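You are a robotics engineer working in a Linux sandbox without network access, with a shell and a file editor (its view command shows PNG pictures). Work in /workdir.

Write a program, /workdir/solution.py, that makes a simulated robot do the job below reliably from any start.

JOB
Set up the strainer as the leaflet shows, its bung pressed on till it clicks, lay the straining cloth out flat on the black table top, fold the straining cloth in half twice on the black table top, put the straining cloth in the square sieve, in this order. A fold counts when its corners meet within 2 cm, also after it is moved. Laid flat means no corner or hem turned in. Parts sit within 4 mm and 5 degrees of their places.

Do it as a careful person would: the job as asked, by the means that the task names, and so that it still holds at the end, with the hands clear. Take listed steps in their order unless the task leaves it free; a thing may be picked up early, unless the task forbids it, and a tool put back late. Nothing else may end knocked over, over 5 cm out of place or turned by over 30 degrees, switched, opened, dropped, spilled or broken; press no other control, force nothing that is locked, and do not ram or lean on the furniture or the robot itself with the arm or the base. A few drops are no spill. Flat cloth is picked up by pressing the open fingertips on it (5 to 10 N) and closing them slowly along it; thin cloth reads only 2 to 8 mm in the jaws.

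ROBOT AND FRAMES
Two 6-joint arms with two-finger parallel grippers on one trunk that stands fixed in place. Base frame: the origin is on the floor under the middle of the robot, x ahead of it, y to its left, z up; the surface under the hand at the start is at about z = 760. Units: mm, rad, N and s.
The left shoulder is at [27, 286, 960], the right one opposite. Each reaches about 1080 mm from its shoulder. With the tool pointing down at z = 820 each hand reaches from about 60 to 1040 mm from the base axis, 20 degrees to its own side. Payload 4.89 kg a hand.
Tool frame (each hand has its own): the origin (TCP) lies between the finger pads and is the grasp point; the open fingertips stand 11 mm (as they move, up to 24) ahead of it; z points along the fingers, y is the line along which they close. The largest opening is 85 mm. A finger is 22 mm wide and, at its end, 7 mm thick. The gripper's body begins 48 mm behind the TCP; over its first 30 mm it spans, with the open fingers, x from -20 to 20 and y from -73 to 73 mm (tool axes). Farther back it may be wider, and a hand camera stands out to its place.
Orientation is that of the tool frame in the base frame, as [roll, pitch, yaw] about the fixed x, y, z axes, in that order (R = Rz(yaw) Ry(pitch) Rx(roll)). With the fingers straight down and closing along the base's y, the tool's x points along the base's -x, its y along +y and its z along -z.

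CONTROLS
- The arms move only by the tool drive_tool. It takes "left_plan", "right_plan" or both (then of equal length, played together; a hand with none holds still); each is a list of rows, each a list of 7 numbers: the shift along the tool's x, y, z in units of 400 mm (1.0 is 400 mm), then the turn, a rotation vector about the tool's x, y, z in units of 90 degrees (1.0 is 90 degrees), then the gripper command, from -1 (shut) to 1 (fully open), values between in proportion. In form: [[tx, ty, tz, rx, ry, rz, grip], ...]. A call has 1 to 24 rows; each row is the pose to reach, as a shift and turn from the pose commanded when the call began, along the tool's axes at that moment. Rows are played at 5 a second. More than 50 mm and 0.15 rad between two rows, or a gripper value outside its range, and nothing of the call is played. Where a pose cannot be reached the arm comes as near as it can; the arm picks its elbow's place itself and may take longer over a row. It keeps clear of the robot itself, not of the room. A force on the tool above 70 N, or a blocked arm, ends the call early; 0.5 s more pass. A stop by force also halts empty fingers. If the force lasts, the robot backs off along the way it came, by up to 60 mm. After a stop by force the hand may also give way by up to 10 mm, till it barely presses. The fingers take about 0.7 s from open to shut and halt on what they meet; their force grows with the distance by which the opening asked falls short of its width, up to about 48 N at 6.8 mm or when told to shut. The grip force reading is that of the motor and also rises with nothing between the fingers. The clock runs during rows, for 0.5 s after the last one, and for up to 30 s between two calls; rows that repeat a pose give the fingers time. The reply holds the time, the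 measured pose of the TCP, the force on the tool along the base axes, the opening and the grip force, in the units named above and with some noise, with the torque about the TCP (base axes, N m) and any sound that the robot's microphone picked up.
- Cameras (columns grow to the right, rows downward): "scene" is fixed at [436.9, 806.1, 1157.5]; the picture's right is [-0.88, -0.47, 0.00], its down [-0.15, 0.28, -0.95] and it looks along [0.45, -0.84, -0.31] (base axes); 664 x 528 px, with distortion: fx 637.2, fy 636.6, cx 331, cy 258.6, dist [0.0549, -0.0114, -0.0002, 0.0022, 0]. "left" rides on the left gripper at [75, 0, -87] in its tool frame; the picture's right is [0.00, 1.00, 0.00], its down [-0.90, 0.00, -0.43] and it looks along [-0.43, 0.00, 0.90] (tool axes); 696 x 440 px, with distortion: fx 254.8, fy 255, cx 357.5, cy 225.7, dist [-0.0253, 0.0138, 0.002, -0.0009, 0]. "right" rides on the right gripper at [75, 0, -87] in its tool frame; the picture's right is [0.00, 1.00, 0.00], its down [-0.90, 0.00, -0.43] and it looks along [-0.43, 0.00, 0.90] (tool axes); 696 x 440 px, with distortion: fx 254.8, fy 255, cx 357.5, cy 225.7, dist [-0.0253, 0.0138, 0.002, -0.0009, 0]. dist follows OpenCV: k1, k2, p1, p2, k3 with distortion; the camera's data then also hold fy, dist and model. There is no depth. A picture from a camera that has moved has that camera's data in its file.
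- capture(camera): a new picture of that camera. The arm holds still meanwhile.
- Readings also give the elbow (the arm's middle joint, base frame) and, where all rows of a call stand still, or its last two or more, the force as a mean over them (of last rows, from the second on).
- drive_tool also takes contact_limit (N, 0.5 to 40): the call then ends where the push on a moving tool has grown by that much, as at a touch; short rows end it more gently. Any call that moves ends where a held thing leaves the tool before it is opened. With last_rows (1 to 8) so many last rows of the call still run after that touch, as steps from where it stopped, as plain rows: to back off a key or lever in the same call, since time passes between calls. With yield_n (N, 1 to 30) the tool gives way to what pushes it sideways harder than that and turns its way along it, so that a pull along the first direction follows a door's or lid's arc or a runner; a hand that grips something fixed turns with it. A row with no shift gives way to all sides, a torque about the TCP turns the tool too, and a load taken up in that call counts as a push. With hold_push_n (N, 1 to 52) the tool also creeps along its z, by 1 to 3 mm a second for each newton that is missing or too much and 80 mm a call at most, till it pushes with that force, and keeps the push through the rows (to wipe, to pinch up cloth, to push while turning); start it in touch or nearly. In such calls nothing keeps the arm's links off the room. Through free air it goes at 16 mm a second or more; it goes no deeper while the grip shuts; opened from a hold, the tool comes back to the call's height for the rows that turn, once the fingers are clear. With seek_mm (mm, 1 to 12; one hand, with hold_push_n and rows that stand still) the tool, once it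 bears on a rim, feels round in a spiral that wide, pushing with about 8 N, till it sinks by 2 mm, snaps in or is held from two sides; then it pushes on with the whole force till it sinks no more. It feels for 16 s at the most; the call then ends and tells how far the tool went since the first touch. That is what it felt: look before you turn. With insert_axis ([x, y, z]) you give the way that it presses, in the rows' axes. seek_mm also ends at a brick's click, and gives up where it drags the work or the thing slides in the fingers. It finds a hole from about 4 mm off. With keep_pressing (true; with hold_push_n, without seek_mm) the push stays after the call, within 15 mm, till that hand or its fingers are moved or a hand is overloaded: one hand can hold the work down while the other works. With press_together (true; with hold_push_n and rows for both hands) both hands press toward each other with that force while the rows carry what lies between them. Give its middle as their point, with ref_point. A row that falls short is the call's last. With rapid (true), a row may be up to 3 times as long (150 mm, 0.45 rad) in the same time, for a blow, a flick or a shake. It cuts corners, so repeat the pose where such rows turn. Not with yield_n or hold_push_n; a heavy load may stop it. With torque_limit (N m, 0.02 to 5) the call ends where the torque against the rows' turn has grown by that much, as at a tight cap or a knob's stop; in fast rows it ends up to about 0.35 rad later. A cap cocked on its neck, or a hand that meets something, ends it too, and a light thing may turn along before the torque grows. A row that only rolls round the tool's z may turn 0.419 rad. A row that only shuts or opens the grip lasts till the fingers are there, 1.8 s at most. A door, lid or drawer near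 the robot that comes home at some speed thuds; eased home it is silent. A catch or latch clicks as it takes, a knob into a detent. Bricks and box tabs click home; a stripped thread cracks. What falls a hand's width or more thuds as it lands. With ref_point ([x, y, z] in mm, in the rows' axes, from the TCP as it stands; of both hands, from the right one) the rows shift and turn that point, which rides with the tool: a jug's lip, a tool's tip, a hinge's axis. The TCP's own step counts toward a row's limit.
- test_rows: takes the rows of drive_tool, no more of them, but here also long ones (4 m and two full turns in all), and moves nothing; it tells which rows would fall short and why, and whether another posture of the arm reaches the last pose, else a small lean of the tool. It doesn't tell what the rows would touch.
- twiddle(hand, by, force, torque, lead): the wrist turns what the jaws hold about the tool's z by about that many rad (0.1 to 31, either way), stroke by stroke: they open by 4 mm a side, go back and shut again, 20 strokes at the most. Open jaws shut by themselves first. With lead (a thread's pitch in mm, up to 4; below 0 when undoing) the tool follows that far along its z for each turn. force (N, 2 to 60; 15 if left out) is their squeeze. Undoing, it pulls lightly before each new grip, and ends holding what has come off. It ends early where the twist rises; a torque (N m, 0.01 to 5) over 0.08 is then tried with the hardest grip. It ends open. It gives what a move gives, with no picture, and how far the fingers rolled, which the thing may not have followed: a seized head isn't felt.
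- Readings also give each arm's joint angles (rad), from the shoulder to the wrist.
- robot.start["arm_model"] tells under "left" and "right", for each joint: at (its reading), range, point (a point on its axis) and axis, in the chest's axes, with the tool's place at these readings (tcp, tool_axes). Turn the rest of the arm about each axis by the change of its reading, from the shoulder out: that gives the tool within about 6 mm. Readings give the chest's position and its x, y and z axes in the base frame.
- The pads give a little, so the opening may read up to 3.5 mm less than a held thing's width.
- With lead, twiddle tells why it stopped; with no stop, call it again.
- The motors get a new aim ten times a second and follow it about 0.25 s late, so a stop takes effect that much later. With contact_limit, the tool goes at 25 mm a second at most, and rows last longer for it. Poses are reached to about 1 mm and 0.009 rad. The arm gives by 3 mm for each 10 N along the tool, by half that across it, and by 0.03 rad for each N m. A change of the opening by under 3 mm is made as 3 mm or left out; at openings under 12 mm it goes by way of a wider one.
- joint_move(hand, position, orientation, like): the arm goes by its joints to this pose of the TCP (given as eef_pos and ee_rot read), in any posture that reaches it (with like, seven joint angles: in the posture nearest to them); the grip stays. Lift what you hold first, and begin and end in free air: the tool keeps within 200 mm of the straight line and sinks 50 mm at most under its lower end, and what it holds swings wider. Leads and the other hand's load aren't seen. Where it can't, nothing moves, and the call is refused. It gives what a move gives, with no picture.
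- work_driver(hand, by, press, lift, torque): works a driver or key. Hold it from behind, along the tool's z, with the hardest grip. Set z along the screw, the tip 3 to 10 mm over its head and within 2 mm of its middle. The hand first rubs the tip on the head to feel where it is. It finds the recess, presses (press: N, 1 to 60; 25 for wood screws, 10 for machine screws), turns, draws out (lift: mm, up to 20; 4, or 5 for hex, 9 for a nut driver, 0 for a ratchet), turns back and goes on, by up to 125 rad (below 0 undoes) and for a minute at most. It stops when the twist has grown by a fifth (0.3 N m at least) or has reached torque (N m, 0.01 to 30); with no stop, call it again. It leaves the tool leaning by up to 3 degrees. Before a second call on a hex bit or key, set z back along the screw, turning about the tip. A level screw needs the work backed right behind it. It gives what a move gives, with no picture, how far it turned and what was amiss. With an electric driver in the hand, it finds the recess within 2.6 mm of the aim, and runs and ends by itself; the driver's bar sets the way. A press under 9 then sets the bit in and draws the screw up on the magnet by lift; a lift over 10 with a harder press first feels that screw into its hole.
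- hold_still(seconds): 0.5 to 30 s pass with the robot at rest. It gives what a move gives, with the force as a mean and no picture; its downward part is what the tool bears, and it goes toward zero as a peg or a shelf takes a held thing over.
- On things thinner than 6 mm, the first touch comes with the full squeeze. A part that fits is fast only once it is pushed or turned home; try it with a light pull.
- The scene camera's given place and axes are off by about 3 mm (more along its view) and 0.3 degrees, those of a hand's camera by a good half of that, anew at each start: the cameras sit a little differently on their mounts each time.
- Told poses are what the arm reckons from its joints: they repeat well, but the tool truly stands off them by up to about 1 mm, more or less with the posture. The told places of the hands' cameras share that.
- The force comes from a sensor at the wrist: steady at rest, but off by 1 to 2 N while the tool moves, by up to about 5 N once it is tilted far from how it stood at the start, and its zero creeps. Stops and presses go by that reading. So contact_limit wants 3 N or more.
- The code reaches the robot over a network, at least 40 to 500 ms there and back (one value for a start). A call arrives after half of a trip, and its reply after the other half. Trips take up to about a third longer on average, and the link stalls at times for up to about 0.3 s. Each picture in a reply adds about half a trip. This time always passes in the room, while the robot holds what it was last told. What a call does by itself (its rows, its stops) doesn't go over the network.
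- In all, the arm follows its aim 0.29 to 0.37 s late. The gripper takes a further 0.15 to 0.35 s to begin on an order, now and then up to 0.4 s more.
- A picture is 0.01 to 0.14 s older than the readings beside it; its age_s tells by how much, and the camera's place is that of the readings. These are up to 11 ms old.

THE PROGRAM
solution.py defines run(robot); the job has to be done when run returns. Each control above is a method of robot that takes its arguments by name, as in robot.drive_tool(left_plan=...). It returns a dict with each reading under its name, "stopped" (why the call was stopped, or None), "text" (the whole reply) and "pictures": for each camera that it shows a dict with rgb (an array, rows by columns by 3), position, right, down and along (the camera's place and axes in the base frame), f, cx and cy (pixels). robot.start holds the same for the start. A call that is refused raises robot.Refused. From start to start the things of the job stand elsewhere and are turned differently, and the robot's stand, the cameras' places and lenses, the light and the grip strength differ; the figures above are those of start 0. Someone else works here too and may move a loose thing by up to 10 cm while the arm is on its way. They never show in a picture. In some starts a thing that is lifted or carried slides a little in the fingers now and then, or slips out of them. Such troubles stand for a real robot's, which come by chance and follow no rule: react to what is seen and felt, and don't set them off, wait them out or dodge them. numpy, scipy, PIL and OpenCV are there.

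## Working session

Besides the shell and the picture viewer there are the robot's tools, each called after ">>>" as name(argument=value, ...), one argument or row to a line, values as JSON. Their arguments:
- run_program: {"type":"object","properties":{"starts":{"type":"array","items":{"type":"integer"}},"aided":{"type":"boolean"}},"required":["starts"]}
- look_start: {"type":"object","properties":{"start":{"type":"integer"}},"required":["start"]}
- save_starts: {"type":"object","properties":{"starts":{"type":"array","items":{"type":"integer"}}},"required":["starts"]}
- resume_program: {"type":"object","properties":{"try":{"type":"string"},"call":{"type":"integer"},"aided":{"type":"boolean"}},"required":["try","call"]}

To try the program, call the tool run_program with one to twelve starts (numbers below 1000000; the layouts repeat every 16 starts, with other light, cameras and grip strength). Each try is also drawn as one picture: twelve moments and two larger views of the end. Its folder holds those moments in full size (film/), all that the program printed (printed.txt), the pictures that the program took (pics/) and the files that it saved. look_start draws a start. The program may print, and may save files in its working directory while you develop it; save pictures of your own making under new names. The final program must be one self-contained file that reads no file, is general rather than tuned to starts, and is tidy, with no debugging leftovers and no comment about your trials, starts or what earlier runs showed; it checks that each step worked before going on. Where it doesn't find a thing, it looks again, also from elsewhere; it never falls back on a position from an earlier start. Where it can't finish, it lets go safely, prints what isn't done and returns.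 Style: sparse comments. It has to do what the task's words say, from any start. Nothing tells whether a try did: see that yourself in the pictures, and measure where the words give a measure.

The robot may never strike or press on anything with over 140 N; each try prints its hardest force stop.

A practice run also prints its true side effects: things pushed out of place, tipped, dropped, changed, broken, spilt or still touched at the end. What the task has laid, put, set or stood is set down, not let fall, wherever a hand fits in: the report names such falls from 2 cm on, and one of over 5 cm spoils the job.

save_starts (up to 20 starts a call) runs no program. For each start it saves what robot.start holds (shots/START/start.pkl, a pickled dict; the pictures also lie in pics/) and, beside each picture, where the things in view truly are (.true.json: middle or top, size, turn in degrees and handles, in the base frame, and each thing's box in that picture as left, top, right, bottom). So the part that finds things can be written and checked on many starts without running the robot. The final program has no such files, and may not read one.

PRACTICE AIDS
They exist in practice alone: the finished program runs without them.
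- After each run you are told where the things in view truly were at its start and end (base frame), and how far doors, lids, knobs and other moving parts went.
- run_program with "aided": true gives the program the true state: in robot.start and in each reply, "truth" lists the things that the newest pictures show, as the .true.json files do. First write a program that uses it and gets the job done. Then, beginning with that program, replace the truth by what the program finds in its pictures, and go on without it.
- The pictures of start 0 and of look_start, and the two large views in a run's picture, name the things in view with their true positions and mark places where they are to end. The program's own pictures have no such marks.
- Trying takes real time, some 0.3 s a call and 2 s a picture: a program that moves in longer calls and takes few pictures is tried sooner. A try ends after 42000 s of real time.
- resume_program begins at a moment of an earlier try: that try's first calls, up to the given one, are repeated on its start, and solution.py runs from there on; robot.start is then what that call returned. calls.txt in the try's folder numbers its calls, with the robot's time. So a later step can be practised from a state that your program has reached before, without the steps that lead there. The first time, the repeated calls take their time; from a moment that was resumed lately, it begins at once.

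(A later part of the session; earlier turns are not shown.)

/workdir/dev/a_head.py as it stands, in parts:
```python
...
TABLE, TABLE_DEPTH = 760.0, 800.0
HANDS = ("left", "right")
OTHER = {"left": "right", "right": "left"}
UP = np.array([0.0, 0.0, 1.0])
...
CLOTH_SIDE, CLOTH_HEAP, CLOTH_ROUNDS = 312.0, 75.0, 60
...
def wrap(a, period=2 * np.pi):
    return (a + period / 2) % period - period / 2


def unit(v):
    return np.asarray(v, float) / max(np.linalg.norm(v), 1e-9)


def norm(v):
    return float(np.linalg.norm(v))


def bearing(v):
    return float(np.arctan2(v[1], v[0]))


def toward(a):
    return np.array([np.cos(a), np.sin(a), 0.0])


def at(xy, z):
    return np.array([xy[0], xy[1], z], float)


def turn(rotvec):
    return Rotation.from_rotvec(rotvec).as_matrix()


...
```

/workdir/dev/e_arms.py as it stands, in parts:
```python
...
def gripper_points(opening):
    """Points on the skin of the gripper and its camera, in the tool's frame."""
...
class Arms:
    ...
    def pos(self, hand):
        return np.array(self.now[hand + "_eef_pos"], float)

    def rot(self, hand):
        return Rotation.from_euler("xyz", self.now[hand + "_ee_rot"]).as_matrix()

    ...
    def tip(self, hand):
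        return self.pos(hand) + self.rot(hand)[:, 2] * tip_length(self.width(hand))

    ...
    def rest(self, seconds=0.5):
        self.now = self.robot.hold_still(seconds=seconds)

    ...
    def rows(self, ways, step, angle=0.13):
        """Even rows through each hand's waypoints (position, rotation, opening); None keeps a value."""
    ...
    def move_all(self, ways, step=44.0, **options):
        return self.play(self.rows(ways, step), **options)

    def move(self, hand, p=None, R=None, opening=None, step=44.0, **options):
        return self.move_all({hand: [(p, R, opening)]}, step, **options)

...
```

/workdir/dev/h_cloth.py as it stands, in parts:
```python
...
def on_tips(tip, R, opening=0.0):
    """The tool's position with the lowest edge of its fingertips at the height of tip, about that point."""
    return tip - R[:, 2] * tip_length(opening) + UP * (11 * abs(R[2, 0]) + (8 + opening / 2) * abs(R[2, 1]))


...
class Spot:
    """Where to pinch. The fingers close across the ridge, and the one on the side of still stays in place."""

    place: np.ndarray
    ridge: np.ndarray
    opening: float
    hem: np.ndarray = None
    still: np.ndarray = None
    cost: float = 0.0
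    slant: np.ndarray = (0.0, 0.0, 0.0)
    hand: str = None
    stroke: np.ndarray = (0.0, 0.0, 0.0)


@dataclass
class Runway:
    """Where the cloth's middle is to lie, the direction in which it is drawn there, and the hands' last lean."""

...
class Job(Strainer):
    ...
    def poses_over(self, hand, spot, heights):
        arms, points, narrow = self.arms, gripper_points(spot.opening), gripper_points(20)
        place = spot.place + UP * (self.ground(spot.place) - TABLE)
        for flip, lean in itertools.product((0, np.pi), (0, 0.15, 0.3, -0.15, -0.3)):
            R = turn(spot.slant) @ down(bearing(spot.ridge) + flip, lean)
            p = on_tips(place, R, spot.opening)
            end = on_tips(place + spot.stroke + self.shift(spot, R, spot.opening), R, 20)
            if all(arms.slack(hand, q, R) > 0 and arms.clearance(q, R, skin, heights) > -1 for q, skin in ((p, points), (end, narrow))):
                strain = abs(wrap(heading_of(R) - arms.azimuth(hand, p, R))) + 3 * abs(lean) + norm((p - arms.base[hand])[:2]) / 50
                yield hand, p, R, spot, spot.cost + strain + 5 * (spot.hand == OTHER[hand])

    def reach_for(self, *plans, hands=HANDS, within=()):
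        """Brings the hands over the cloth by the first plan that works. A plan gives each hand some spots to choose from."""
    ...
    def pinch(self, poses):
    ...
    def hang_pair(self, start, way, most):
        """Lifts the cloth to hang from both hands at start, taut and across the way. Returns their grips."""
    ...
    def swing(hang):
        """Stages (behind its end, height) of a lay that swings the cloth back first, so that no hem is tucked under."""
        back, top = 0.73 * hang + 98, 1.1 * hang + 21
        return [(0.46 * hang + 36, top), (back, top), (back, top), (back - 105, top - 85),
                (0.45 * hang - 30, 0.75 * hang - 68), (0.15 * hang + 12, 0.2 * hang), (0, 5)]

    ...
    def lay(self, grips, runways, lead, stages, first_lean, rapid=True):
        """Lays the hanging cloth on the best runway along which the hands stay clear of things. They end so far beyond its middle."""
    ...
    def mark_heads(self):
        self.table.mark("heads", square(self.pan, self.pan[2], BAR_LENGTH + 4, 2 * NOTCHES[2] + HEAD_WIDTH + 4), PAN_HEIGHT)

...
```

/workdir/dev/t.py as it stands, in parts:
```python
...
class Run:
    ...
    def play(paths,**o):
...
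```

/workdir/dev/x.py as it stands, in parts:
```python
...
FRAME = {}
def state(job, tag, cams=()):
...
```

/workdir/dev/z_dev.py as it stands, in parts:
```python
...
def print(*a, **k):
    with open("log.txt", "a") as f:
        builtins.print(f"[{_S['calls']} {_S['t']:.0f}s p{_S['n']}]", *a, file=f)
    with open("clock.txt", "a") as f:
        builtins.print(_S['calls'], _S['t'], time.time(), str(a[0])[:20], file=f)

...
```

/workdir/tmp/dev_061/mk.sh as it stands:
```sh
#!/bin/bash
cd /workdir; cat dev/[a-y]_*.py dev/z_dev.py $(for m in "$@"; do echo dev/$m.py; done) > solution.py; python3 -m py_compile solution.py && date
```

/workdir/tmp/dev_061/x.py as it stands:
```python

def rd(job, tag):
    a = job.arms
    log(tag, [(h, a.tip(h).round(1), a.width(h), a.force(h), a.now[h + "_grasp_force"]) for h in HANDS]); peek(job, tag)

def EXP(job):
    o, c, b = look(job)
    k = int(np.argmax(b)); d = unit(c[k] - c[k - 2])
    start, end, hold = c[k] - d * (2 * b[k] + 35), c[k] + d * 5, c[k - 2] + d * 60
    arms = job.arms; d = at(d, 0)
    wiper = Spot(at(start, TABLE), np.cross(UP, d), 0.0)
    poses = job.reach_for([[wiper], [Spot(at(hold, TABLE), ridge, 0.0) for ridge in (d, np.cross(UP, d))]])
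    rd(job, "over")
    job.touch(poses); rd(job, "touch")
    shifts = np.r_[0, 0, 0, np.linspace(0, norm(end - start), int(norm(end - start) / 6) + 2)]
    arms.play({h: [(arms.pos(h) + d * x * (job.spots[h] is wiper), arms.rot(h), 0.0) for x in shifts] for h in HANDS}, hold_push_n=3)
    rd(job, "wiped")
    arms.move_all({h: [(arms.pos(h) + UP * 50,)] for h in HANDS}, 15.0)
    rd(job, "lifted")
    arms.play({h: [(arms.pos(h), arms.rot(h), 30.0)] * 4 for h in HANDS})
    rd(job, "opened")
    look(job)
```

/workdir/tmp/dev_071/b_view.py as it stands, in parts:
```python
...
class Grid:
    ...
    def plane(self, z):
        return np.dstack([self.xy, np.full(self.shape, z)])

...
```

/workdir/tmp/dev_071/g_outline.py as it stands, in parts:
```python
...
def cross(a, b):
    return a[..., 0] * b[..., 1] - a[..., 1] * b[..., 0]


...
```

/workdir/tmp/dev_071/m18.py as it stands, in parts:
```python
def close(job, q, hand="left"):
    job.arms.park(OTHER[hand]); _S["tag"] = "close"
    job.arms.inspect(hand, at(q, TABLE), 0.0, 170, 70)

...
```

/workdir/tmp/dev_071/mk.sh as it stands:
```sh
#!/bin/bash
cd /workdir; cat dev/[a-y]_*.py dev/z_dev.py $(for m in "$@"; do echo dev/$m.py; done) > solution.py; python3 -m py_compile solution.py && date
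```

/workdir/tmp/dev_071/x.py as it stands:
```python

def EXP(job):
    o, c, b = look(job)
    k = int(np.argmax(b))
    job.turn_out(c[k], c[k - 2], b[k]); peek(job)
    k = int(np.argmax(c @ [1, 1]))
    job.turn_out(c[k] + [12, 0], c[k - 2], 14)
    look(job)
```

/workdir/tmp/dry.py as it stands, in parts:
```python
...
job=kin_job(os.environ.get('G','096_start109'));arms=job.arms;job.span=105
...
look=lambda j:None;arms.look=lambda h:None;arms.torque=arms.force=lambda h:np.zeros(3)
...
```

```bash
cd /workdir; cat dev/x.py dev/m18.py dev/z_dev.py dev/y_run.py dev/m8.py dev/hp dev/lg2; cat tmp/dry.py
```

```text
RUN = int(re.search(r"(\d+)_start", os.getcwd()).group(1))
FRAME = {}
def state(job, tag, cams=()):
    K = peek(job, str(tag)); a = job.arms
    o, d = FRAME["a"], FRAME["d"]
    Q = np.c_[(K - o) @ d, (K - o) @ np.cross(UP, d), K[:, 2] - TABLE]
    log("RESULT", tag, [(round(a.width(h), 1), round(a.force(h)[2], 1), round(a.tip(h)[2] - TABLE, 1)) for h in HANDS], Q.round().astype(int).tolist(), "gap", int(max(norm(p - q) for p in K for q in K)))
    for h in cams:
        _S["tag"] = f"{tag} {h}"; a.look(h)


def axes(z, y):
    y = unit(y - z * (y @ z))
    return np.c_[np.cross(y, z), y, z]

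def slanted(inward, slant, heading):
    return turn(np.cross(inward, UP) * slant) @ down(heading)

def scoop1(job, hand, place, inward, heading, opening, slide=28):
    arms = job.arms
    R = slanted(inward, 0.9, heading)
    n = R[:, 1] * np.sign(R[2, 1])
    p = place - inward * 6 + UP * 6.3 + n * opening / 2 - R[:, 2] * tip_length(opening)
    arms.give_way(OTHER[hand], p)
    arms.move_all({hand: arms.route(hand, p + UP * 50, R, opening)})
    job.touch({hand: (p, R)})
    state(job, "touch", [hand])
    arms.move(hand, arms.pos(hand) + UP * 0.8 + inward * slide, step=4.0)
    state(job, "slid", [hand])
    p = arms.pos(hand)
    steps = list(np.arange(opening - 6, 12, -6.0)) + [0, 0, 0]
    last = [opening] + steps
    arms.play({hand: [(p - n * (opening - w0) / 2 + R[:, 0] * 0.3 * (k % 2) * (k < len(steps) - 2), R, w) for k, (w, w0) in enumerate(zip(steps, last))]})
    state(job, "shut", [hand])

def release(job, hand):
    arms = job.arms
    along = arms.rot(hand)[:, 2]
    with suppress(Slipped):
        job.clamp(hand, (14, 18, 18))
    arms.move(hand, arms.pos(hand) - along * 30 - unit(at(along, 0)) * 8, None, 18.0, step=6.0)
    arms.move(hand, arms.pos(hand) + UP * 70, step=12.0)

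def edge_pinch(job, hand, place, inward, heading, opening=32.0):
    arms = job.arms
    R = down(heading); spot = Spot(place + inward * (opening / 2 - 6), toward(heading), opening, still=inward)
    p = on_tips(spot.place, R, opening)
    arms.give_way(OTHER[hand], p)
    arms.move_all({hand: arms.route(hand, p + UP * 50, R, opening)})
    job.spots, job.stills = {hand: spot}, {hand: R.T @ job.shift(spot, R, 1)}
    job.pinch({hand: (p, R)})

def tilt(job, hand, tip, inward, slants, heading):
    job.arms.move_all({hand: [(on_tips(tip, R), R) for R in (slanted(inward, s, heading) for s in slants)]}, 10.0)

def EXP(job):
    arms = job.arms
    C, D = np.array([420.5, 219, TABLE]), np.array([421, -96, TABLE])
    u = unit(D - C); v = np.cross(UP, u); FRAME.update(a=C, d=u); job.folds = 1; job.mark_heads()
    L = norm(D - C)
    P = lambda a, b, z: C + u * a + v * b + UP * z
    h0 = bearing(-u)
    edge_pinch(job, "right", P(L - 78, 0, 0), v, h0)
    state(job, "pinch", ["right"])
    tip = at(arms.tip("right"), TABLE + 2)
    tilt(job, "right", tip - v * 8, v, (-0.6,), h0)
    state(job, "kink", ["right"])
    tilt(job, "right", tip - v * 8, v, (0.9,), h0)
    release(job, "right")
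    state(job, "bow", ["right"])
    arms.park("right")
    edge_pinch(job, "left", P(22, 0, 0), v, h0)
    state(job, "pinch2", ["left"])
    way = []
    for a, z, roll, slant in ((24, 14, 0, 0.7), (30, 35, 0.1, 0.95), (62, 82, 0.25, 1.05), (L / 2 - 40, 112, 0.42, 1.1), (L / 2 + 15, 116, 0.58, 1.1), (L - 75, 85, 0.78, 1.05), (L - 34, 42, 0.93, 0.95), (L - 22, 14, 1, 0.9)):
        R = slanted(v, slant, h0 - roll * np.pi)
        way.append((P(a, 20, z) - R[:, 2] * 24, R))
    arms.move_all({"left": way[:4]}, 14.0)
    state(job, "up")
    arms.move_all({"left": way[4:6]}, 14.0)
    state(job, "over")
    arms.move_all({"left": way[6:]}, 10.0)
    state(job, "low", ["left"])
    release(job, "left")
    state(job, "off")
    look(job)
    arms.park("right")
    h0 = bearing(u)
    scoop1(job, "left", P(L - 78, 4, 0), v, h0, 44.0)
    R = slanted(v, 0.1, h0)
    tip = arms.tip("left")
    arms.move("left", on_tips(tip + v * 75 + UP * 175, R), R, step=12.0)
    arms.rest(1.0)
    state(job, "hang", ["left"])
    stages = job.swing(142)
    way = []
    for (behind, height), lean in zip(stages, np.interp(range(7), [2, 6], [0.1, 0.8])):
        R = slanted(v, lean, h0)
        way.append((on_tips(P(L - 130, 0, 0) + v * behind + UP * height, R), R))
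    arms.move_all({"left": way[:1]}, 20.0)
    arms.rest(1.0)
    arms.play(arms.rows({"left": way[1:-1]}, 149.0, 0.44), rapid=True)
    arms.move_all({"left": way[-1:]}, 12.0)
    state(job, "laid")
    release(job, "left")
    look(job)
    state(job, "end")

def close(job, q, hand="left"):
    job.arms.park(OTHER[hand]); _S["tag"] = "close"
    job.arms.inspect(hand, at(q, TABLE), 0.0, 170, 70)

def look(job):
    o = job.see_cloth(); c, b, s = o.quad()
    log("quad", c.round().tolist(), side_lengths(c).round(), b.round(), round(s, 1), round(o.area / CLOTH_SIDE ** 2, 3), o.cut.mean())
    return o, c, b

def main(robot):
    job = resumed(robot)
    job.table.things.pop("cloth", None); job.cloth = np.array([520.0, 60.0, TABLE])
    EXP(job)


import pickle, builtins, traceback, time, os, re
np.set_printoptions(precision=2, suppress=True, linewidth=200, legacy="1.25")
_S = {"t": 0.0, "n": 0, "meta": [], "calls": 0}
_m = re.search(r"start(\d+)", os.getcwd())
START = int(_m.group(1)) if _m else -1

def print(*a, **k):
    with open("log.txt", "a") as f:
        builtins.print(f"[{_S['calls']} {_S['t']:.0f}s p{_S['n']}]", *a, file=f)
    with open("clock.txt", "a") as f:
        builtins.print(_S['calls'], _S['t'], time.time(), str(a[0])[:20], file=f)

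log = print

class Spy:
    def __init__(self, robot):
        self._r, self.start, self.Refused = robot, robot.start, robot.Refused
        self.truth = robot.start.get("truth")
        if "arm_model" not in self.start or "left_eef_pos" not in self.start:
            self.start = dict(self.hold_still(seconds=0.5))
            self.start["arm_model"] = {"left": {"point": [[60, 420, 0]]}, "right": {"point": [[60, -420, 0]]}}
    def __getattr__(self, name):
        f = getattr(self._r, name)
        def call(**k):
            r = f(**k)
            _S["calls"] += 1
            _S["t"] = r.get("time", _S["t"])
            if name == "capture":
                self.truth = r.get("truth"); self.pic = r["pictures"][k["camera"]]
            extra = [l for l in r["text"].split("\n") if not l.startswith(("left_", "right_", "chest", "time", "taken", "stops so far")) and "as much as was" not in l and "joints allow" not in l and "every row" not in l]
            if len(extra) == 1 and extra[0].startswith("stops so far") and "|" not in extra[0]: extra = []
            if extra: print("   >>", " | ".join(extra)[:130 if name == "test_rows" else 300])
            return r
        return call

_look = Arms.look
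def _look2(self, camera):
    v = _look(self, camera)
    _S["n"] += 1
    pic = {k: x for k, x in self.robot.pic.items() if k != "rgb"}
    _S["meta"].append(dict(pic=pic, cam=camera, opening=self.width(camera) if camera in HANDS else None, mount=self.mount.get(camera),
                           truth=self.robot.truth, call=_S["calls"], tag=_S.pop("tag", None), now={k: x for k, x in self.now.items() if k not in ("pictures", "text", "truth", "arm_model")}))
    pickle.dump(_S["meta"], open("meta.pkl", "wb"))
    v.truth = self.robot.truth
    for t in v.truth or []:
        if t["name"] == "straining cloth" and _S.get("cloth"):
            K = np.array(t["own_corners"])
            print("   truth", K.astype(int).tolist(), t["top_z"], t["lies_open"], np.linalg.norm(K - np.roll(K, -1, 0), axis=1).astype(int))
    return v
Arms.look = _look2

def peek(job, tag=None):
    _S["tag"] = tag
    v = job.arms.look("scene")
    t = [t for t in v.truth or [] if t["name"] == "straining cloth"]
    return np.array(t[0]["own_corners"]) if t else None

def tip_log(job, tag):
    arms = job.arms
    if not job.arms.robot.start.get("truth") and not job.arms.robot.truth: return
    _S["cloth"] = False; K = peek(job); _S["cloth"] = True
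    if K is None: return
    if tag.startswith("ease"):
        _S["ref"] = {h: (arms.tip(h), unit(at(arms.tip(h) - arms.tip(OTHER[h]), 0)), int(np.argmin(np.linalg.norm(K - arms.tip(h), axis=1)))) for h in HANDS}
    log("TIPS", tag, [(h[0], [round((K[k] - p) @ o), round((K[k] - p) @ job.crease), round(K[k][2] - TABLE)], round((arms.tip(h) - p) @ o), round(arms.tip(h)[2] - TABLE), round(job.spots[h].opening)) for h, (p, o, k) in _S["ref"].items()])

def corner_views(job):
    arms = job.arms
    K = peek(job)
    if K is None or max(norm(a - b) for a in K for b in K) > 70: return
    q = at(K.mean(0), TABLE); side = np.cross(UP, job.crease); side = side * np.sign(side @ (q - job.cloth))
    hand = "left" if side[1] > 0 else "right"
    d = -unit(side + job.crease * -0.5)
    R = down(bearing(d), 0.75)
    p = on_tips(q + UP * 45 - d * 15, R, 85)
    if arms.slack(hand, p, R) > 0 and arms.clearance(p, R, gripper_points(85), job.table.heights(("cloth", "board"), 15)) > 0:
        arms.travel(hand, p, R, 85.0); _S["tag"] = "oblique"; arms.look(hand)
        arms.move(hand, p + UP * 100, down(bearing(d)))

_recover = Bench.recover
def _recover2(self):
    _S["mishaps"] = _S.get("mishaps", 0) + 1
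    if _S["mishaps"] > _S.get("cap", 12): raise RuntimeError("dev cap")
    _recover(self)
Bench.recover = _recover2

_do_cloth = Job.do_cloth
def _do_cloth2(job):
    _S["cloth"] = True; _S["mishaps"] = 0; print("ASSEMBLED")
    pickle.dump(dict(table=job.table.__dict__ | {"grid": None}, pan=job.pan, sieve=job.sieve, mount=job.arms.mount), open("state.pkl", "wb"))
    _do_cloth(job); print("FINISHED", peek(job))
Job.do_cloth = _do_cloth2
main = run

def run(robot):
    try:
        main(Spy(robot))
    except BaseException:
        print(traceback.format_exc())
        builtins.print(traceback.format_exc().splitlines()[-1])



def run(robot):
    job = Job(robot)
    steps = [("press the bung on", job.do_bung), ("seat the bars", job.do_bars), ("seat the sieve", job.do_sieve),
             ("spread the cloth, fold it twice and put it in the sieve", job.do_cloth)]
    try:
        while steps:
            steps[0][1]()
            del steps[0]
    except GiveUp as trouble:
        print(f"Stopped: {trouble}. Not done: {'; '.join(name for name, _ in steps)}.")
        job.recover()
    else:
        print("The job is done.")

CLOTH_ROUNDS = 22
#!/bin/bash
# hp [size] [cols]: log and hand-camera close-ups of the last run
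cd /workdir; d=$(ls runs | tail -1); echo $d; grep -v truth runs/$d/log.txt | cut -c1-220; dev/py <<F
r=Run('$d');ims=[];size=${1:-240};px=360
for n in range(1,len(r)+1):
    v=r[n]
    if v.meta['cam']=='scene':
        if '${3:-}' and v.meta.get('tag') in '${3:-}'.split(','):
            t=cloth_truth(v);c=v.project(np.array(t['centre']));sz=240
        else: continue
    else:
        h=v.meta['cam'];c=v.project(np.array(v.meta['now'][h+'_eef_pos'])+v.tool[:,2]*15);sz=size
    im=cv2.resize(cv2.getRectSubPix(bgr(v),(sz,sz),(float(c[0]),float(c[1]))),(px,px),interpolation=cv2.INTER_CUBIC)
    if v.meta['cam']!='scene':
        lo,hi=np.percentile(im,[25,99.5]);im=np.clip((im-lo*.6)/(hi-lo*.6)*255,0,255).astype(np.uint8)
    cv2.putText(im,f"p{n} {v.meta.get('tag')}",(3,14),0,.5,(0,255,255),1);ims.append(im)
mont(ims,'/workdir/tmp/a.png',${2:-4},1)
F
#!/usr/bin/env python3
# lg2 run starts... : one line per cloth round
import sys,re,glob
run=sys.argv[1]
for s in sys.argv[2:]:
    L=open(f'/workdir/runs/{run}_start{s}/log.txt').read().split('\n');print('==',s);out='';tr='';on=False
    for l in L:
        if 'ASSEMBLED' in l: on=True
        if not on: continue
        m=re.match(r'\[(\d+) (\d+)s p(\d+)\] (.*)',l)
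        if not m:
            if 'Error' in l: out+=' !'+l[:80]
            continue
        c,t,p,x=m.groups();x=x.strip()
        nums=lambda z:[float(v) for v in re.findall(r'-?\d+\.?\d*(?:e-?\d+)?',z)]
        if x.startswith('truth'):
            n=nums(x);tr=' '.join(f'{int(n[3*i])},{int(n[3*i+1])}'+('^' if n[3*i+2]>772 else '') for i in range(4))+f' o{n[13]}'
            K=[n[3*i:3*i+3] for i in range(4)];import math;g=max(math.dist(a,b) for a in K for b in K)
            if g<60: tr+=f' GAP{g:.0f}'
        elif x.startswith('quad'):
            print(out);n=nums(x);out=f'{c} p{p} {tr} a{n[17]:.2f}'+(' cut' if n[18]>0 else '')
            if n[17]>.85 or n[16]<12: out+=' S'+'/'.join(str(int(v)) for v in n[8:12])+f' b{max(n[12:16]):.0f} s{n[16]:.0f}'
            tr=''
        elif x.startswith('ACT'): out+=' |'+re.sub(r' \d$','',x[4:]) if 'fold' not in x else ' |'+x[4:]
        elif x.startswith('plan') and 'smooth' not in out:
            h=re.findall(r"'(\w)\w+', array\(\[ *(-?\d+)\., *(-?\d+)\.\]",x);k=re.match(r'plan \[(\d*)',x).group(1)
            out+=(f' #{k}' if k!='0' else '')+' '+' '.join(f'{a}{b},{c}' for a,b,c in h)
        elif x.startswith(('pinched','deeper')): out+=' w'+'/'.join(f'{v:.1f}' for v in nums(x)[:2])
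        elif x.startswith('box'): out+=' B'+'/'.join(f'{v:.0f}' for v in nums(x))
        elif x.startswith('TIPS ease'): out+=' e'+x[9]
        elif x.startswith('span'): out+=f' sp{nums(x)[0]:.0f}'
        elif x.startswith('lay'):
            n=nums(x);out+=f' {"away" if n[2]>0 else "tow"}@{int(n[0])},{int(n[1])}'+(f'x{n[4]}/{n[5]}/{n[6]}' if (n[4],n[5])!=(1,0) else '')
        elif x.startswith(('TIPS','box','sieve [','gentle','corners','>>','ASSEM','plan','Trace','if _S')): pass
        else: out+=' !'+x.replace('the cloth: ','')[:int(90)]
    print(out)
import os
job=kin_job(os.environ.get('G','096_start109'));arms=job.arms;job.span=105
exec(open('/workdir/dev/x.py').read().split('FRAME = {}')[1].replace('def state','def state0'));FRAME={}
def state(job,tag,c=()): print(tag,bad(job),round(arms.gap({})),[ (arms.tip(h).round(),arms.rot(h)[:,2].round(2),round(heading_of(arms.rot(h)),2)) for h in HANDS])
look=lambda j:None;arms.look=lambda h:None;arms.torque=arms.force=lambda h:np.zeros(3)
EXP(job)
```

```bash
cd /workdir; grep -v '>>' runs/096_start109/log.txt | awk -F'[][ ]' '$2>=275 && $2<=340' | cut -c1-230; cat dev/stdata.py | cut -c1-200; grep -v truth runs/103*/log.txt | cut -c1-200; grep -n "def kin_job" -A60 dev/t.py
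```

```text
[276 504s p71]    truth [[332, 192, 761], [343, -111, 771], [649, -123, 762], [645, 190, 765]] 771.0 0.98 [303 306 313 313]
[277 504s p72]    truth [[332, 192, 761], [343, -111, 771], [649, -123, 762], [645, 190, 765]] 771.0 0.98 [303 306 313 313]
[277 504s p72] quad [[332.0, -121.0], [648.0, -124.0], [646.0, 193.0], [329.0, 194.0]] [317. 317. 317. 315.] [10.  5.  3.  3.] 8.9 1.012 0.0
[277 504s p72] ACT sweep
[278 504s p72] plan [0] [('right', array([364., -88.]), 0.0), ('left', array([561., 109.]), 0.0)]
[285 520s p73]    truth [[332, 192, 761], [335, -119, 770], [649, -123, 762], [645, 190, 765]] 770.0 0.98 [311 314 313 313]
[286 520s p74]    truth [[332, 192, 761], [335, -119, 770], [649, -123, 762], [645, 190, 765]] 770.0 0.98 [311 314 313 313]
[286 520s p74] quad [[332.0, -121.0], [648.0, -124.0], [646.0, 193.0], [330.0, 194.0]] [317. 317. 316. 316.] [3. 4. 3. 2.] 3.4 1.013 0.0
[286 520s p74] ACT fold 1
[287 520s p74] plan [0] [('right', array([ 490., -101.]), 0.0), ('left', array([488., 172.]), 0.0)]
[292 534s p74] pinched [('right', 2.1), ('left', 2.1)]
[294 541s p74] span 274.6017480652497
[295 541s p75]    truth [[546, 218, 798], [526, -95, 800], [541, -97, 797], [549, 214, 797]] 955.0 0.06 [313  15 311   5]
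[295 541s p75] lay [437.  61.] [-1.  0.] 1 0 0.7
[303 556s p76]    truth [[579, 221, 764], [580, -96, 761], [580, -95, 769], [579, 217, 768]] 770.0 0.52 [317   8 312   5]
[304 556s p77]    truth [[579, 221, 764], [580, -96, 761], [580, -95, 769], [579, 217, 768]] 770.0 0.52 [317   8 312   5]
[304 556s p77] quad [[420.0, -97.0], [583.0, -97.0], [581.0, 223.0], [421.0, 220.0]] [163. 320. 160. 317.] [3. 3. 3. 2.] 2.7 0.521 0.0
[304 556s p77] box [  6.5 164. ]
[304 556s p77] ACT fold 2
[305 556s p77] plan [0] [('left', array([445.,  62.]), 0.0), ('right', array([560.,  63.]), 0.0)]
[311 579s p78]    truth [[587, 192, 764], [592, -64, 761], [593, -60, 768], [587, 188, 768]] 789.0 0.44 [256   8 248   5]
[314 592s p79]    truth [[595, 175, 764], [592, -60, 761], [593, -58, 768], [594, 170, 768]] 795.0 0.42 [235   7 228   6]
[314 592s p79] pinched [('left', 3.5), ('right', 3.5)] [[595. 175. 764.]
[316 600s p79] span 112.3019714194182
[317 600s p80]    truth [[560, -25, 802], [544, -26, 808], [529, -30, 810], [565, -29, 806]] 958.0 0.07 [17 15 36  7]
[317 600s p80] lay [444.  61.] [-1.  0.] 1 0 0.7
[326 618s p81]    truth [[570, -31, 770], [562, -31, 768], [557, -34, 761], [567, -30, 773]] 775.0 0.26 [ 8  9 16  4]
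[328 621s p82]    truth [[570, -31, 770], [562, -31, 768], [557, -34, 761], [567, -30, 773]] 775.0 0.26 [ 8  9 16  4]
[328 621s p82] sieve [716.96 371.   843.45  -0.3    0.     0.  ] 1.0
[329 621s p83]    truth [[570, -31, 770], [562, -31, 768], [557, -34, 761], [567, -30, 773]] 775.0 0.26 [ 8  9 16  4]
[331 626s p84]    truth [[570, -31, 770], [562, -31, 768], [557, -34, 761], [567, -30, 773]] 775.0 0.26 [ 8  9 16  4]
[334 633s p85]    truth [[570, -31, 770], [562, -31, 768], [557, -34, 761], [567, -30, 773]] 775.0 0.26 [ 8  9 16  4]
[335 633s p86]    truth [[570, -31, 770], [562, -31, 768], [557, -34, 761], [567, -30, 773]] 775.0 0.26 [ 8  9 16  4]
[335 633s p86] quad [[415.0, -9.0], [570.0, -33.0], [585.0, 128.0], [427.0, 142.0]] [157. 162. 159. 152.] [0. 5. 3. 2.] 4.3 0.257 0.0
[335 633s p86] box [8.6 3.6]
[335 633s p86] ACT transfer
[337 636s p86] plan [0] [('left', array([415.,  67.]), 0.0)]

def resumed(robot):
    import zlib, base64
    st = pickle.loads(zlib.decompress(base64.b64decode(b'eJzt3W3MnfddH3AfO66rKBOwWSVaNboXI7MmFEHbF4WN9pBobdUbe5unVmw8FDt2ctI6cXDurGpEJb+JE0/31km9wisQ2iYVacAkHgRM0+RUIKFJk3gQIIGKuiGQQCBU+oK3wQ93u/Tyw/+
    job = Job(robot)
    job.table.__dict__.update(st["table"] | {"grid": job.table.grid})
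    job.table.edge = job.table.grid.xy[job.table.top][:, 0].min() - 4
    job.pan, job.sieve, job.arms.mount = st["pan"], st["sieve"], st["mount"]
    job.table.mark("sieve", square(job.sieve, job.sieve[3], SIEVE_SIDE), job.sieve[2] - TABLE + 2)
    pickle.dump(st, open("state.pkl", "wb"))
    _S["cloth"] = True
    return job
[6 569s p0] pinched [('right', 1.8)]
[7 569s p1] RESULT pinch [(84.7, -0.2, 258.3), (1.8, -0.4, 7.8)] [[2, 146, 5], [318, 159, 1], [317, 158, 8], [5, 147, 7]] gap 316
[10 571s p3] RESULT kink [(84.7, -0.2, 258.3), (1.8, 3.3, 8.1)] [[3, 146, 4], [319, 155, 1], [318, 154, 9], [7, 147, 8]] gap 316
[16 580s p5] RESULT bow [(84.7, -0.1, 258.2), (17.8, -0.8, 95.7)] [[3, 146, 4], [319, 156, 1], [322, 139, 6], [9, 147, 10]] gap 319
[23 595s p6] pinched [('left', 0.0)]
[26 602s p6] Traceback (most recent call last):
  File "solution.py", line 2622, in run
    main(Spy(robot))
    ~~~~^^^^^^^^^^^^
  File "solution.py", line 2652, in main
    EXP(job)
    ~~~^^^^^
  File "solution.py", line 2725, in EXP
    edge_pinch(job, "left", P(22, 0, 0), v, h0)
    ~~~~~~~~~~^^^^^^^^^^^^^^^^^^^^^^^^^^^^^^^^^
  File "solution.py", line 2704, in edge_pinch
    job.pinch({hand: (p, R)})
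    ~~~~~~~~~^^^^^^^^^^^^^^^^
  File "solution.py", line 1959, in pinch
    raise Mishap("the fingers didn't get hold of the cloth")
<run_path>.Mishap: the fingers didn't get hold of the cloth

138:def kin_job(d):
139-    """A Job whose arms just go where they are told; job.worst keeps the least slack, gap and clearance."""
140-    r,job=fake_job(d);arms=job.arms;job.worst={};job.span=270
141-    job.table.things.pop('cloth',None)
142-    if hasattr(job,'mark_heads'): job.mark_heads()
143-    def put(h,p,R,w):
144-        arms.now=dict(arms.now);arms.now[h+'_eef_pos']=list(p);arms.now[h+'_ee_rot']=list(Rotation.from_matrix(R).as_euler('xyz'))
145-        arms.now[h+'_gripper_width']=max(w,4.0);arms.asked[h]=w;arms.now[h+'_grasp_force']=40
146-    def note(k,v):
147-        import inspect
148-        fn=[f.function for f in inspect.stack() if f.function in ('reach_for','hang_pair','lay','fold','scoop','carry_in','smooth','unpinch','press','withdraw','draw_out','see_cloth','touch')]
149-        key=(k,fn[0] if fn else '?');job.worst[key]=min(job.worst.get(key,1e9),v)
150-    def play(paths,**o):
151-        H=job.table.heights(('cloth','board'));H[H<=TABLE]-=50;n=max(map(len,paths.values()));w=dict(slack=1e9,gap=1e9,clear=1e9);hit=False
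152-        for k in range(n):
153-            for h,path in paths.items():
154-                p,R,op=path[min(k,len(path)-1)];put(h,p,R,op)
155-                w['slack']=min(w['slack'],arms.slack(h,p,R));w['clear']=min(w['clear'],arms.clearance(p,R,gripper_points(op),H))
156-            w['gap']=min(w['gap'],arms.gap({}))
157-            if o.get('contact_limit')==3.5 and norm(arms.tip('left')-arms.tip('right'))>job.span: hit=True;break
158-            if o.get('contact_limit')==4 and min(arms.clearance(arms.pos(h),arms.rot(h),gripper_points(arms.asked[h]),H*0+TABLE) for h in paths)<0: hit=True;break
159-        for k,v in w.items(): note(k,v)
160-        return hit
161-    arms.play=play;arms.rest=lambda *a:None
162-    for h in HANDS: put(h,*arms.home(h),85.0)
163-    return job
164-def bad(job):
165-    out={k:round(v) for k,v in job.worst.items() if v<{'slack':0,'gap':22,'clear':0}[k[0]]};job.worst.clear();return out
```

```bash
cd /workdir; cp dev/x.py tmp/x_103.py; python3 - <<'E'
s=open('dev/x.py').read()
head=s[:s.index('def EXP(job):')]; tail=s[s.index('def close(job'):]
body='''
def fold1(job, a, b, G):
    arms = job.arms
    d = unit(b - a)
    job.pinch(job.reach_for([[Spot(a + d * G, d, 38, d)], [Spot(b - d * G, -d, 38, -d)]]))
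    pleat = 19
    yaws = np.pi + np.radians([0, 10, -10, 20, -20, -30])
    runways = job.runways((CLOTH_SIDE / 2 + 24, norm(b - a)), 60, yaws, (500.0, 60.0), (0.7, 0.55, 0.4, 0.25))
    best, lead = runways[0], CLOTH_SIDE / 4 - 0.76 * pleat
    stages = job.swing(CLOTH_SIDE / 2 + 6 - pleat)
    grips = job.hang_pair(best.centre + best.way * (lead - stages[0][0]) + UP * stages[0][1], best.way, norm(b - a) - 2 * G + 24)
    job.lay(grips, runways, lead, lambda runway: stages, 0.1)
    return grips

def book(grips, tip, way, spine, opened, leans, offset=None):
    """Poses of both hands; the leading hand's fingertips are at tip. Each page is at the angle opened from the book's middle plane."""
    lead = "left" if way[1] > 0 else "right"
    half = norm(grips["left"][0])
    poses = {}
    for h, s in ((lead, 1), (OTHER[lead], -1)):
        page = spine * np.cos(opened) - s * way * np.sin(opened)
        R = turn(UP * wrap(bearing(page) - bearing(-grips[h][0]))) @ grips[h][1]
        R = turn(np.cross(UP, way) * leans[s < 0]) @ R
        q = tip if s > 0 else tip + (-2 * half * np.sin(opened) * way if offset is None else offset)
        poses[h] = on_tips(q, R), R
    return poses

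def lay_book(job, grips, end, way, spine, tag=""):
    arms = job.arms
    half = norm(grips["left"][0])
    lead = "left" if way[1] > 0 else "right"; trail = OTHER[lead]
    top = 182
    opened = np.arcsin(32 / half)
    middle = (arms.tip("left") + arms.tip("right")) / 2
    start = end - way * 101 + UP * top
    across = unit(grips[lead][0])
    ways = {h: [] for h in HANDS}
    over = at(middle - job.crease * 90, TABLE + top)
    for f, o in ((0, np.pi / 2), (0.25, 1.25), (0.5, 0.9), (0.75, 0.6), (1, opened)):
        spin = turn(UP * wrap(bearing(way) - bearing(across)) * (f - 1))
        lean = np.interp(o, [opened, 0.9, np.pi / 2], [0.42, 0.2, 0])
        centre = over + (start - way * 32 - over) * f
        for h, pose in book(grips, centre + spin @ way * half * np.sin(o), spin @ way, spin @ spine, o, (lean, -lean)).items():
            ways[h].append(pose)
    arms.move_all({h: w[:1] for h, w in ways.items()}, 14.0)
    state(job, "strip")
    arms.move_all({h: w[1:] for h, w in ways.items()}, 14.0)
    arms.rest(1.0)
    state(job, "book", HANDS)
    ways = {h: [] for h in HANDS}
    for behind, height, lean, gap, rise in ((202, top, 0.42, 64, 0), (202, top, 0.42, 64, 0), (97, 92, 0.55, 58, 22), (34, 38, 0.7, 46, 38), (20, 22, 0.75, 40, 44), (0, 5, 0.8, 32, 50)):
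        flat = np.arcsin(gap / 2 / half) * (1 - min(rise / 40, 1))
        for h, pose in book(grips, end - way * behind + UP * height, way, spine, flat, (lean, lean - 0.84), -way * gap + UP * rise + spine * 16 * rise / 50).items():
            ways[h].append(pose)
    arms.play(arms.rows({h: w[:-1] for h, w in ways.items()}, 149.0, 0.44), rapid=True)
    arms.move_all({h: w[-1:] for h, w in ways.items()}, 12.0)
    state(job, "laid", HANDS)
    arms.play({lead: [(arms.pos(lead), arms.rot(lead), x) for x in (14, 18, 18)]})
    along = arms.rot(lead)[:, 2]
    arms.move(lead, arms.pos(lead) - along * 30 + way * 10, None, 18.0, step=6.0)
    arms.move(lead, arms.pos(lead) + way * 170 + UP * 130, step=30.0)
    state(job, "lead off", [trail])
    R = book(grips, end, way, spine, 0, (0, 0.3))[trail][1]
    arms.move_all({trail: [(on_tips(end - way * 10 + UP * 24 + spine * 4, R), R), (on_tips(end + way * 2 + UP * 8, R), R)]}, 8.0)
    state(job, "set", [trail])
    arms.play({trail: [(arms.pos(trail), arms.rot(trail), x) for x in (14, 26, 26)]})
    arms.move_all({trail: [(arms.pos(trail) + way * 27 + UP * 12,), (arms.pos(trail) + way * 37 + UP * 85,)]}, 12.0)
    state(job, "off", [trail])

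def EXP(job):
    arms = job.arms
    a, b = np.array([488., 194, TABLE]), np.array([490., -122.5, TABLE])
    FRAME.update(a=np.array([0, 0, TABLE]), d=np.array([1., 0, 0])); job.mark_heads()
    grips = fold1(job, a, b, 68)
    state(job, "fold1", HANDS)
    lay_book(job, grips, np.array([460., 110, TABLE]), toward(np.pi / 2), toward(np.pi))
    job.cloth = np.array([460., 50, TABLE])
    look(job)
    state(job, "end")

'''
open('dev/x.py','w').write(head+body+tail)
E
sed -i 's/job.span=105/job.span=182/' tmp/dry.py
dev/mk.sh stdata m18 x; dev/py < tmp/dry.py
```

```text
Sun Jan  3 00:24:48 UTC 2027
pinched [('right', 4.0)]
pinch {} 362 [(array([ 440.,  460., 1019.]), array([ 0.,  0., -1.]), 0.0), (array([447., -18., 768.]), array([-0., -0., -1.]), -4.71)]
kink {} 394 [(array([ 440.,  460., 1019.]), array([ 0.,  0., -1.]), 0.0), (array([439., -18., 767.]), array([-0.56, -0.  , -0.83]), -4.71)]
bow {} 405 [(array([ 440.,  460., 1019.]), array([ 0.,  0., -1.]), 0.0), (array([407., -18., 857.]), array([ 0.78,  0.  , -0.62]), -4.71)]
pinched [('left', 4.0)]
pinch2 {} 522 [(array([447., 197., 768.]), array([-0., -0., -1.]), -4.71), (array([ 440., -460., 1006.]), array([ 0.,  0., -1.]), 0.0)]
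up {} 448 [(array([441., 102., 872.]), array([ 0.89,  0.  , -0.45]), 0.12), (array([ 440., -460., 1006.]), array([ 0.,  0., -1.]), 0.0)]
over {} 374 [(array([441., -21., 845.]), array([ 0.87,  0.  , -0.5 ]), -0.54), (array([ 440., -460., 1006.]), array([ 0.,  0., -1.]), 0.0)]
low {} 347 [(array([441., -74., 774.]), array([ 0.78,  0.  , -0.62]), -1.57), (array([ 440., -460., 1006.]), array([ 0.,  0., -1.]), 0.0)]
off {} 318 [(array([410., -74., 863.]), array([ 0.78,  0.  , -0.62]), -1.57), (array([ 440., -460., 1006.]), array([ 0.,  0., -1.]), 0.0)]
touch {} 394 [(array([433., -18., 779.]), array([ 0.78,  0.  , -0.62]), -1.57), (array([ 440., -460., 1006.]), array([ 0.,  0., -1.]), 0.0)]
slid {} 385 [(array([461., -18., 780.]), array([ 0.78,  0.  , -0.62]), -1.57), (array([ 440., -460., 1006.]), array([ 0.,  0., -1.]), 0.0)]
shut {} 397 [(array([449., -18., 761.]), array([ 0.78,  0.  , -0.62]), -1.57), (array([ 440., -460., 1006.]), array([ 0.,  0., -1.]), 0.0)]
hang {} 331 [(array([524., -18., 937.]), array([ 0.1,  0. , -1. ]), -1.57), (array([ 440., -460., 1006.]), array([ 0.,  0., -1.]), 0.0)]
laid {} 437 [(array([421.,  34., 771.]), array([ 0.72,  0.  , -0.7 ]), -1.57), (array([ 440., -460., 1006.]), array([ 0.,  0., -1.]), 0.0)]
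end {} 418 [(array([391.,  34., 862.]), array([ 0.72,  0.  , -0.7 ]), -1.57), (array([ 440., -460., 1006.]), array([ 0.,  0., -1.]), 0.0)]Traceback (most recent call last):
  File "<stdin>", line 2, in <module>
ValueError: substring not found
```

```bash
cd /workdir; python3 - <<'E'
s=open('tmp/x_103.py').read()
open('dev/x.py','w').write(s[:s.index('def EXP(job):')])
E
cat >> dev/x.py <<'E'

def fold1(job, a, b, G):
    arms = job.arms
    d = unit(b - a)
    job.pinch(job.reach_for([[Spot(a + d * G, d, 38, d)], [Spot(b - d * G, -d, 38, -d)]]))
    pleat = 19
    yaws = np.pi + np.radians([0, 10, -10, 20, -20, -30])
    runways = job.runways((CLOTH_SIDE / 2 + 24, norm(b - a)), 60, yaws, (500.0, 60.0), (0.7, 0.55, 0.4, 0.25))
    best, lead = runways[0], CLOTH_SIDE / 4 - 0.76 * pleat
    stages = job.swing(CLOTH_SIDE / 2 + 6 - pleat)
    grips = job.hang_pair(best.centre + best.way * (lead - stages[0][0]) + UP * stages[0][1], best.way, norm(b - a) - 2 * G + 24)
    job.lay(grips, runways, lead, lambda runway: stages, 0.1)
    return grips

def book(grips, tip, way, spine, opened, leans, offset=None):
    """Poses of both hands; the leading hand's fingertips are at tip. Each page is at the angle opened from the book's middle plane."""
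    lead = max(HANDS, key=lambda h: grips[h][0] @ way)
    half = norm(grips["left"][0])
    poses = {}
    for h, s in ((lead, 1), (OTHER[lead], -1)):
        page = spine * np.cos(opened) - s * way * np.sin(opened)
        R = turn(UP * wrap(bearing(page) - bearing(-grips[h][0]))) @ grips[h][1]
        R = turn(np.cross(UP, way) * leans[s < 0]) @ R
        q = tip if s > 0 else tip + (-2 * half * np.sin(opened) * way if offset is None else offset)
        poses[h] = on_tips(q, R), R
    return poses

def lay_book(job, grips, end, way, spine, tag=""):
    arms = job.arms
    half = norm(grips["left"][0])
    lead = max(HANDS, key=lambda h: grips[h][0] @ way); trail = OTHER[lead]
    top = 182
    opened = np.arcsin(32 / half)
    middle = (arms.tip("left") + arms.tip("right")) / 2
    start = end - way * 101 + UP * top
    across = unit(grips[lead][0])
    ways = {h: [] for h in HANDS}
    over = at(middle - job.crease * 90, TABLE + top)
    for f, o in ((0, np.pi / 2), (0.25, 1.25), (0.5, 0.9), (0.75, 0.6), (1, opened)):
        spin = turn(UP * wrap(bearing(way) - bearing(across)) * (f - 1))
        lean = np.interp(o, [opened, 0.9, np.pi / 2], [0.42, 0.2, 0])
        centre = over + (start - way * 32 - over) * f
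        for h, pose in book(grips, centre + spin @ way * half * np.sin(o), spin @ way, spin @ spine, o, (lean, -lean)).items():
            ways[h].append(pose)
    arms.move_all({h: w[:1] for h, w in ways.items()}, 14.0)
    state(job, "strip")
    arms.move_all({h: w[1:] for h, w in ways.items()}, 14.0)
    arms.rest(1.0)
    state(job, "book", HANDS)
    ways = {h: [] for h in HANDS}
    for behind, height, lean, gap, rise in ((202, top, 0.42, 64, 0), (202, top, 0.42, 64, 0), (97, 92, 0.55, 58, 22), (34, 38, 0.7, 46, 38), (20, 22, 0.75, 40, 44), (0, 5, 0.8, 32, 50)):
        flat = np.arcsin(gap / 2 / half) * (1 - min(rise / 40, 1))
        for h, pose in book(grips, end - way * behind + UP * height, way, spine, flat, (lean, lean - 0.84), -way * gap + UP * rise + spine * 16 * rise / 50).items():
            ways[h].append(pose)
    arms.play(arms.rows({h: w[:-1] for h, w in ways.items()}, 149.0, 0.44), rapid=True)
    arms.move_all({h: w[-1:] for h, w in ways.items()}, 12.0)
    state(job, "laid", HANDS)
    arms.play({lead: [(arms.pos(lead), arms.rot(lead), x) for x in (14, 18, 18)]})
    along = arms.rot(lead)[:, 2]
    arms.move(lead, arms.pos(lead) - along * 30 + way * 10, None, 18.0, step=6.0)
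    arms.move(lead, arms.pos(lead) + way * 170 + UP * 130, step=30.0)
    state(job, "lead off", [trail])
    R = book(grips, end, way, spine, 0, (0, 0.3))[trail][1]
    arms.move_all({trail: [(on_tips(end - way * 10 + UP * 24 + spine * 4, R), R), (on_tips(end + way * 2 + UP * 8, R), R)]}, 8.0)
    state(job, "set", [trail])
    arms.play({trail: [(arms.pos(trail), arms.rot(trail), x) for x in (14, 26, 26)]})
    arms.move_all({trail: [(arms.pos(trail) + way * 27 + UP * 12,), (arms.pos(trail) + way * 37 + UP * 85,)]}, 12.0)
    state(job, "off", [trail])

def EXP(job):
    arms = job.arms
    a, b = np.array([488., 194, TABLE]), np.array([490., -122.5, TABLE])
    FRAME.update(a=np.array([0, 0, TABLE]), d=np.array([1., 0, 0])); job.mark_heads()
    grips = fold1(job, a, b, 68)
    state(job, "fold1", HANDS)
    lay_book(job, grips, np.array([460., 110, TABLE]), toward(np.pi / 2), toward(np.pi))
    job.cloth = np.array([460., 50, TABLE])
    look(job)
    state(job, "end")
E
dev/mk.sh stdata m18 x; dev/py < tmp/dry.py
```

```text
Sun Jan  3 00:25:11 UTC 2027
plan [0] [('left', array([488., 126.]), 0.0), ('right', array([490., -55.]), 0.0)]
pinched [('left', 4.0), ('right', 4.0)]
span 177.17298571890927
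lay [437.  61.] [-1.  0.] 1 0 0.7
fold1 {} 87 [(array([437., 150., 770.]), array([ 0.64, -0.  , -0.76]), -1.57), (array([437., -28., 770.]), array([ 0.64, -0.  , -0.76]), -4.71)]
strip {} 87 [(array([527., 150., 942.]), array([ 0., -0., -1.]), -1.57), (array([527., -28., 942.]), array([-0., -0., -1.]), -4.71)]
book {('gap', '?'): -5} -5 [(array([460.,   9., 947.]), array([-0.  , -0.41, -0.91]), -2.74), (array([460., -55., 947.]), array([-0.  ,  0.41, -0.91]), -3.54)]
laid {('slack', '?'): -83, ('gap', '?'): -76} -11 [(array([460., 110., 771.]), array([ 0.  , -0.72, -0.7 ]), -3.14), (array([444.,  78., 815.]), array([ 0.  ,  0.04, -1.  ]), -3.14)]
lead off {('slack', '?'): -83, ('gap', '?'): -13} 160 [(array([460., 312., 922.]), array([ 0.  , -0.72, -0.7 ]), -3.14), (array([444.,  78., 815.]), array([ 0.  ,  0.04, -1.  ]), -3.14)]
set {} 73 [(array([460., 312., 922.]), array([ 0.  , -0.72, -0.7 ]), -3.14), (array([460., 112., 770.]), array([ 0.  , -0.3 , -0.96]), -3.14)]
off {} 62 [(array([460., 312., 922.]), array([ 0.  , -0.72, -0.7 ]), -3.14), (array([460., 149., 856.]), array([ 0.  , -0.3 , -0.96]), -3.14)]
end {} 62 [(array([460., 312., 922.]), array([ 0.  , -0.72, -0.7 ]), -3.14), (array([460., 149., 856.]), array([ 0.  , -0.3 , -0.96]), -3.14)]
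```

```bash
cd /workdir; python3 - <<'E'
s=open('dev/h_cloth.py').read()
s=s.replace("    stroke: np.ndarray = (0.0, 0.0, 0.0)\n\n\n@dataclass\nclass Runway","    stroke: np.ndarray = (0.0, 0.0, 0.0)\n    flips: tuple = (0, np.pi)\n\n\n@dataclass\nclass Runway")
s=s.replace("itertools.product((0, np.pi), (0, 0.15, 0.3, -0.15, -0.3))","itertools.product(spot.flips, (0, 0.15, 0.3, -0.15, -0.3))")
open('dev/h_cloth.py','w').write(s)
s=open('dev/x.py').read()
s=s.replace("[[Spot(a + d * G, d, 38, d)], [Spot(b - d * G, -d, 38, -d)]]","[[Spot(a + d * G, d, 38, d, flips=(np.pi,))], [Spot(b - d * G, -d, 38, -d, flips=(0,))]]")
s=s.replace("opened = np.arcsin(32 / half)","opened = np.arcsin(36 / half)").replace("start - way * 32","start - way * 36")
s=s.replace("(202, top, 0.42, 64, 0), (202, top, 0.42, 64, 0), (97, 92, 0.55, 58, 22), (34, 38, 0.7, 46, 38), (20, 22, 0.75, 40, 44), (0, 5, 0.8, 32, 50)","(202, top, 0.42, 72, 0), (202, top, 0.42, 72, 0), (97, 92, 0.55, 66, 22), (34, 38, 0.7, 54, 38), (20, 22, 0.75, 47, 44), (0, 5, 0.8, 38, 50)")
open('dev/x.py','w').write(s)
s=open('tmp/dry.py').read()
s=s.replace("def state(job,tag,c=()): print(tag,bad(job),round(arms.gap({})),","from scipy.spatial.distance import cdist\ndef state(job,tag,c=()): print(tag,bad(job),round(arms.gap({})),round(cdist(*[arms.pos(h)+gripper_points(arms.asked[h])@arms.rot(h).T for h in HANDS]).min()),")
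open('tmp/dry.py','w').write(s)
E
dev/mk.sh stdata m18 x; dev/py < tmp/dry.py
```

```text
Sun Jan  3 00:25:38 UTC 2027
plan [0] [('left', array([488., 126.]), 0.0), ('right', array([490., -55.]), 0.0)]
pinched [('left', 4.0), ('right', 4.0)]
span 177.17298571890927
lay [437.  61.] [-1.  0.] 1 0 0.7
fold1 {} 35 35 [(array([437., 150., 770.]), array([ 0.64, -0.  , -0.76]), -4.71), (array([437., -28., 770.]), array([ 0.64, -0.  , -0.76]), -4.71)]
strip {} 35 35 [(array([527., 150., 942.]), array([-0., -0., -1.]), -4.71), (array([527., -28., 942.]), array([-0., -0., -1.]), -4.71)]
book {('gap', '?'): 4} 4 21 [(array([460.,   9., 947.]), array([ 0.  , -0.41, -0.91]), 0.45), (array([460., -63., 947.]), array([ 0.  ,  0.41, -0.91]), -3.59)]
laid {('gap', '?'): -9} -9 24 [(array([460., 110., 771.]), array([-0.  , -0.72, -0.7 ]), 0.0), (array([444.,  72., 815.]), array([ 0.  ,  0.04, -1.  ]), -3.14)]
lead off {('gap', '?'): -10} 166 187 [(array([460., 312., 922.]), array([-0.  , -0.72, -0.7 ]), 0.0), (array([444.,  72., 815.]), array([ 0.  ,  0.04, -1.  ]), -3.14)]
set {} 73 71 [(array([460., 312., 922.]), array([-0.  , -0.72, -0.7 ]), 0.0), (array([460., 112., 770.]), array([ 0.  , -0.3 , -0.96]), -3.14)]
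off {} 62 67 [(array([460., 312., 922.]), array([-0.  , -0.72, -0.7 ]), 0.0), (array([460., 149., 856.]), array([ 0.  , -0.3 , -0.96]), -3.14)]
end {} 62 67 [(array([460., 312., 922.]), array([-0.  , -0.72, -0.7 ]), 0.0), (array([460., 149., 856.]), array([ 0.  , -0.3 , -0.96]), -3.14)]
```

>>> resume_program(
  try="096_start109",
  call=286,
  aided=true,
)

```text
start 109: the program ran to its end; ended at 594 s after 45 calls; force stops 1, the hardest at 70 N; side effects: none; picture: runs/104_start109/film.png
truly, at the start (base frame, mm): straining pan middle [719.0, 371.0, 790.0], turned -17.0 degrees; support bar middle [494.0, -309.0, 781.0], turned -85.0 degrees; support bar middle [540.0, -305.0, 781.0], turned -85.0 degrees; support bar middle [585.0, -301.0, 781.0], turned -85.0 degrees; square sieve middle [774.0, -347.0, 786.0], turned -131.0 degrees; drain bung middle [423.0, 261.0, 772.0], turned -119.0 degrees; straining cloth middle [659.0, 8.0, 782.0], its own corners [[626.0, -18.0, 761.0], [708.0, -55.0, 761.0], [724.0, 2.0, 818.0], [543.0, 118.0, 761.0]], 26% lying open; black table top top [675.0, 100.0, 760.0], turned 0.0 degrees; square sieve top [774.0, -347.0, 772.0], turned -131.0 degrees; sieve board middle [661.0, -294.0, 768.0], turned -85.0 degrees; aluminium guide bar middle [700.0, 630.0, 769.0], turned -2.0 degrees
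truly, at the end (base frame, mm): straining pan middle [719.0, 371.0, 790.0], turned -17.0 degrees; support bar middle [698.0, 305.0, 803.0], turned 163.0 degrees; support bar middle [720.0, 371.0, 803.0], turned -17.0 degrees; support bar middle [739.0, 438.0, 803.0], turned -17.0 degrees; square sieve middle [718.0, 371.0, 827.0], turned 163.0 degrees; straining cloth middle [460.0, 48.0, 766.0], its own corners [[554.0, -9.0, 766.0], [513.0, -34.0, 771.0], [529.0, -29.0, 761.0], [531.0, -22.0, 761.0]], 28% lying open; black table top top [675.0, 100.0, 760.0], turned 0.0 degrees; square sieve top [718.0, 371.0, 813.0], turned -17.0 degrees
```

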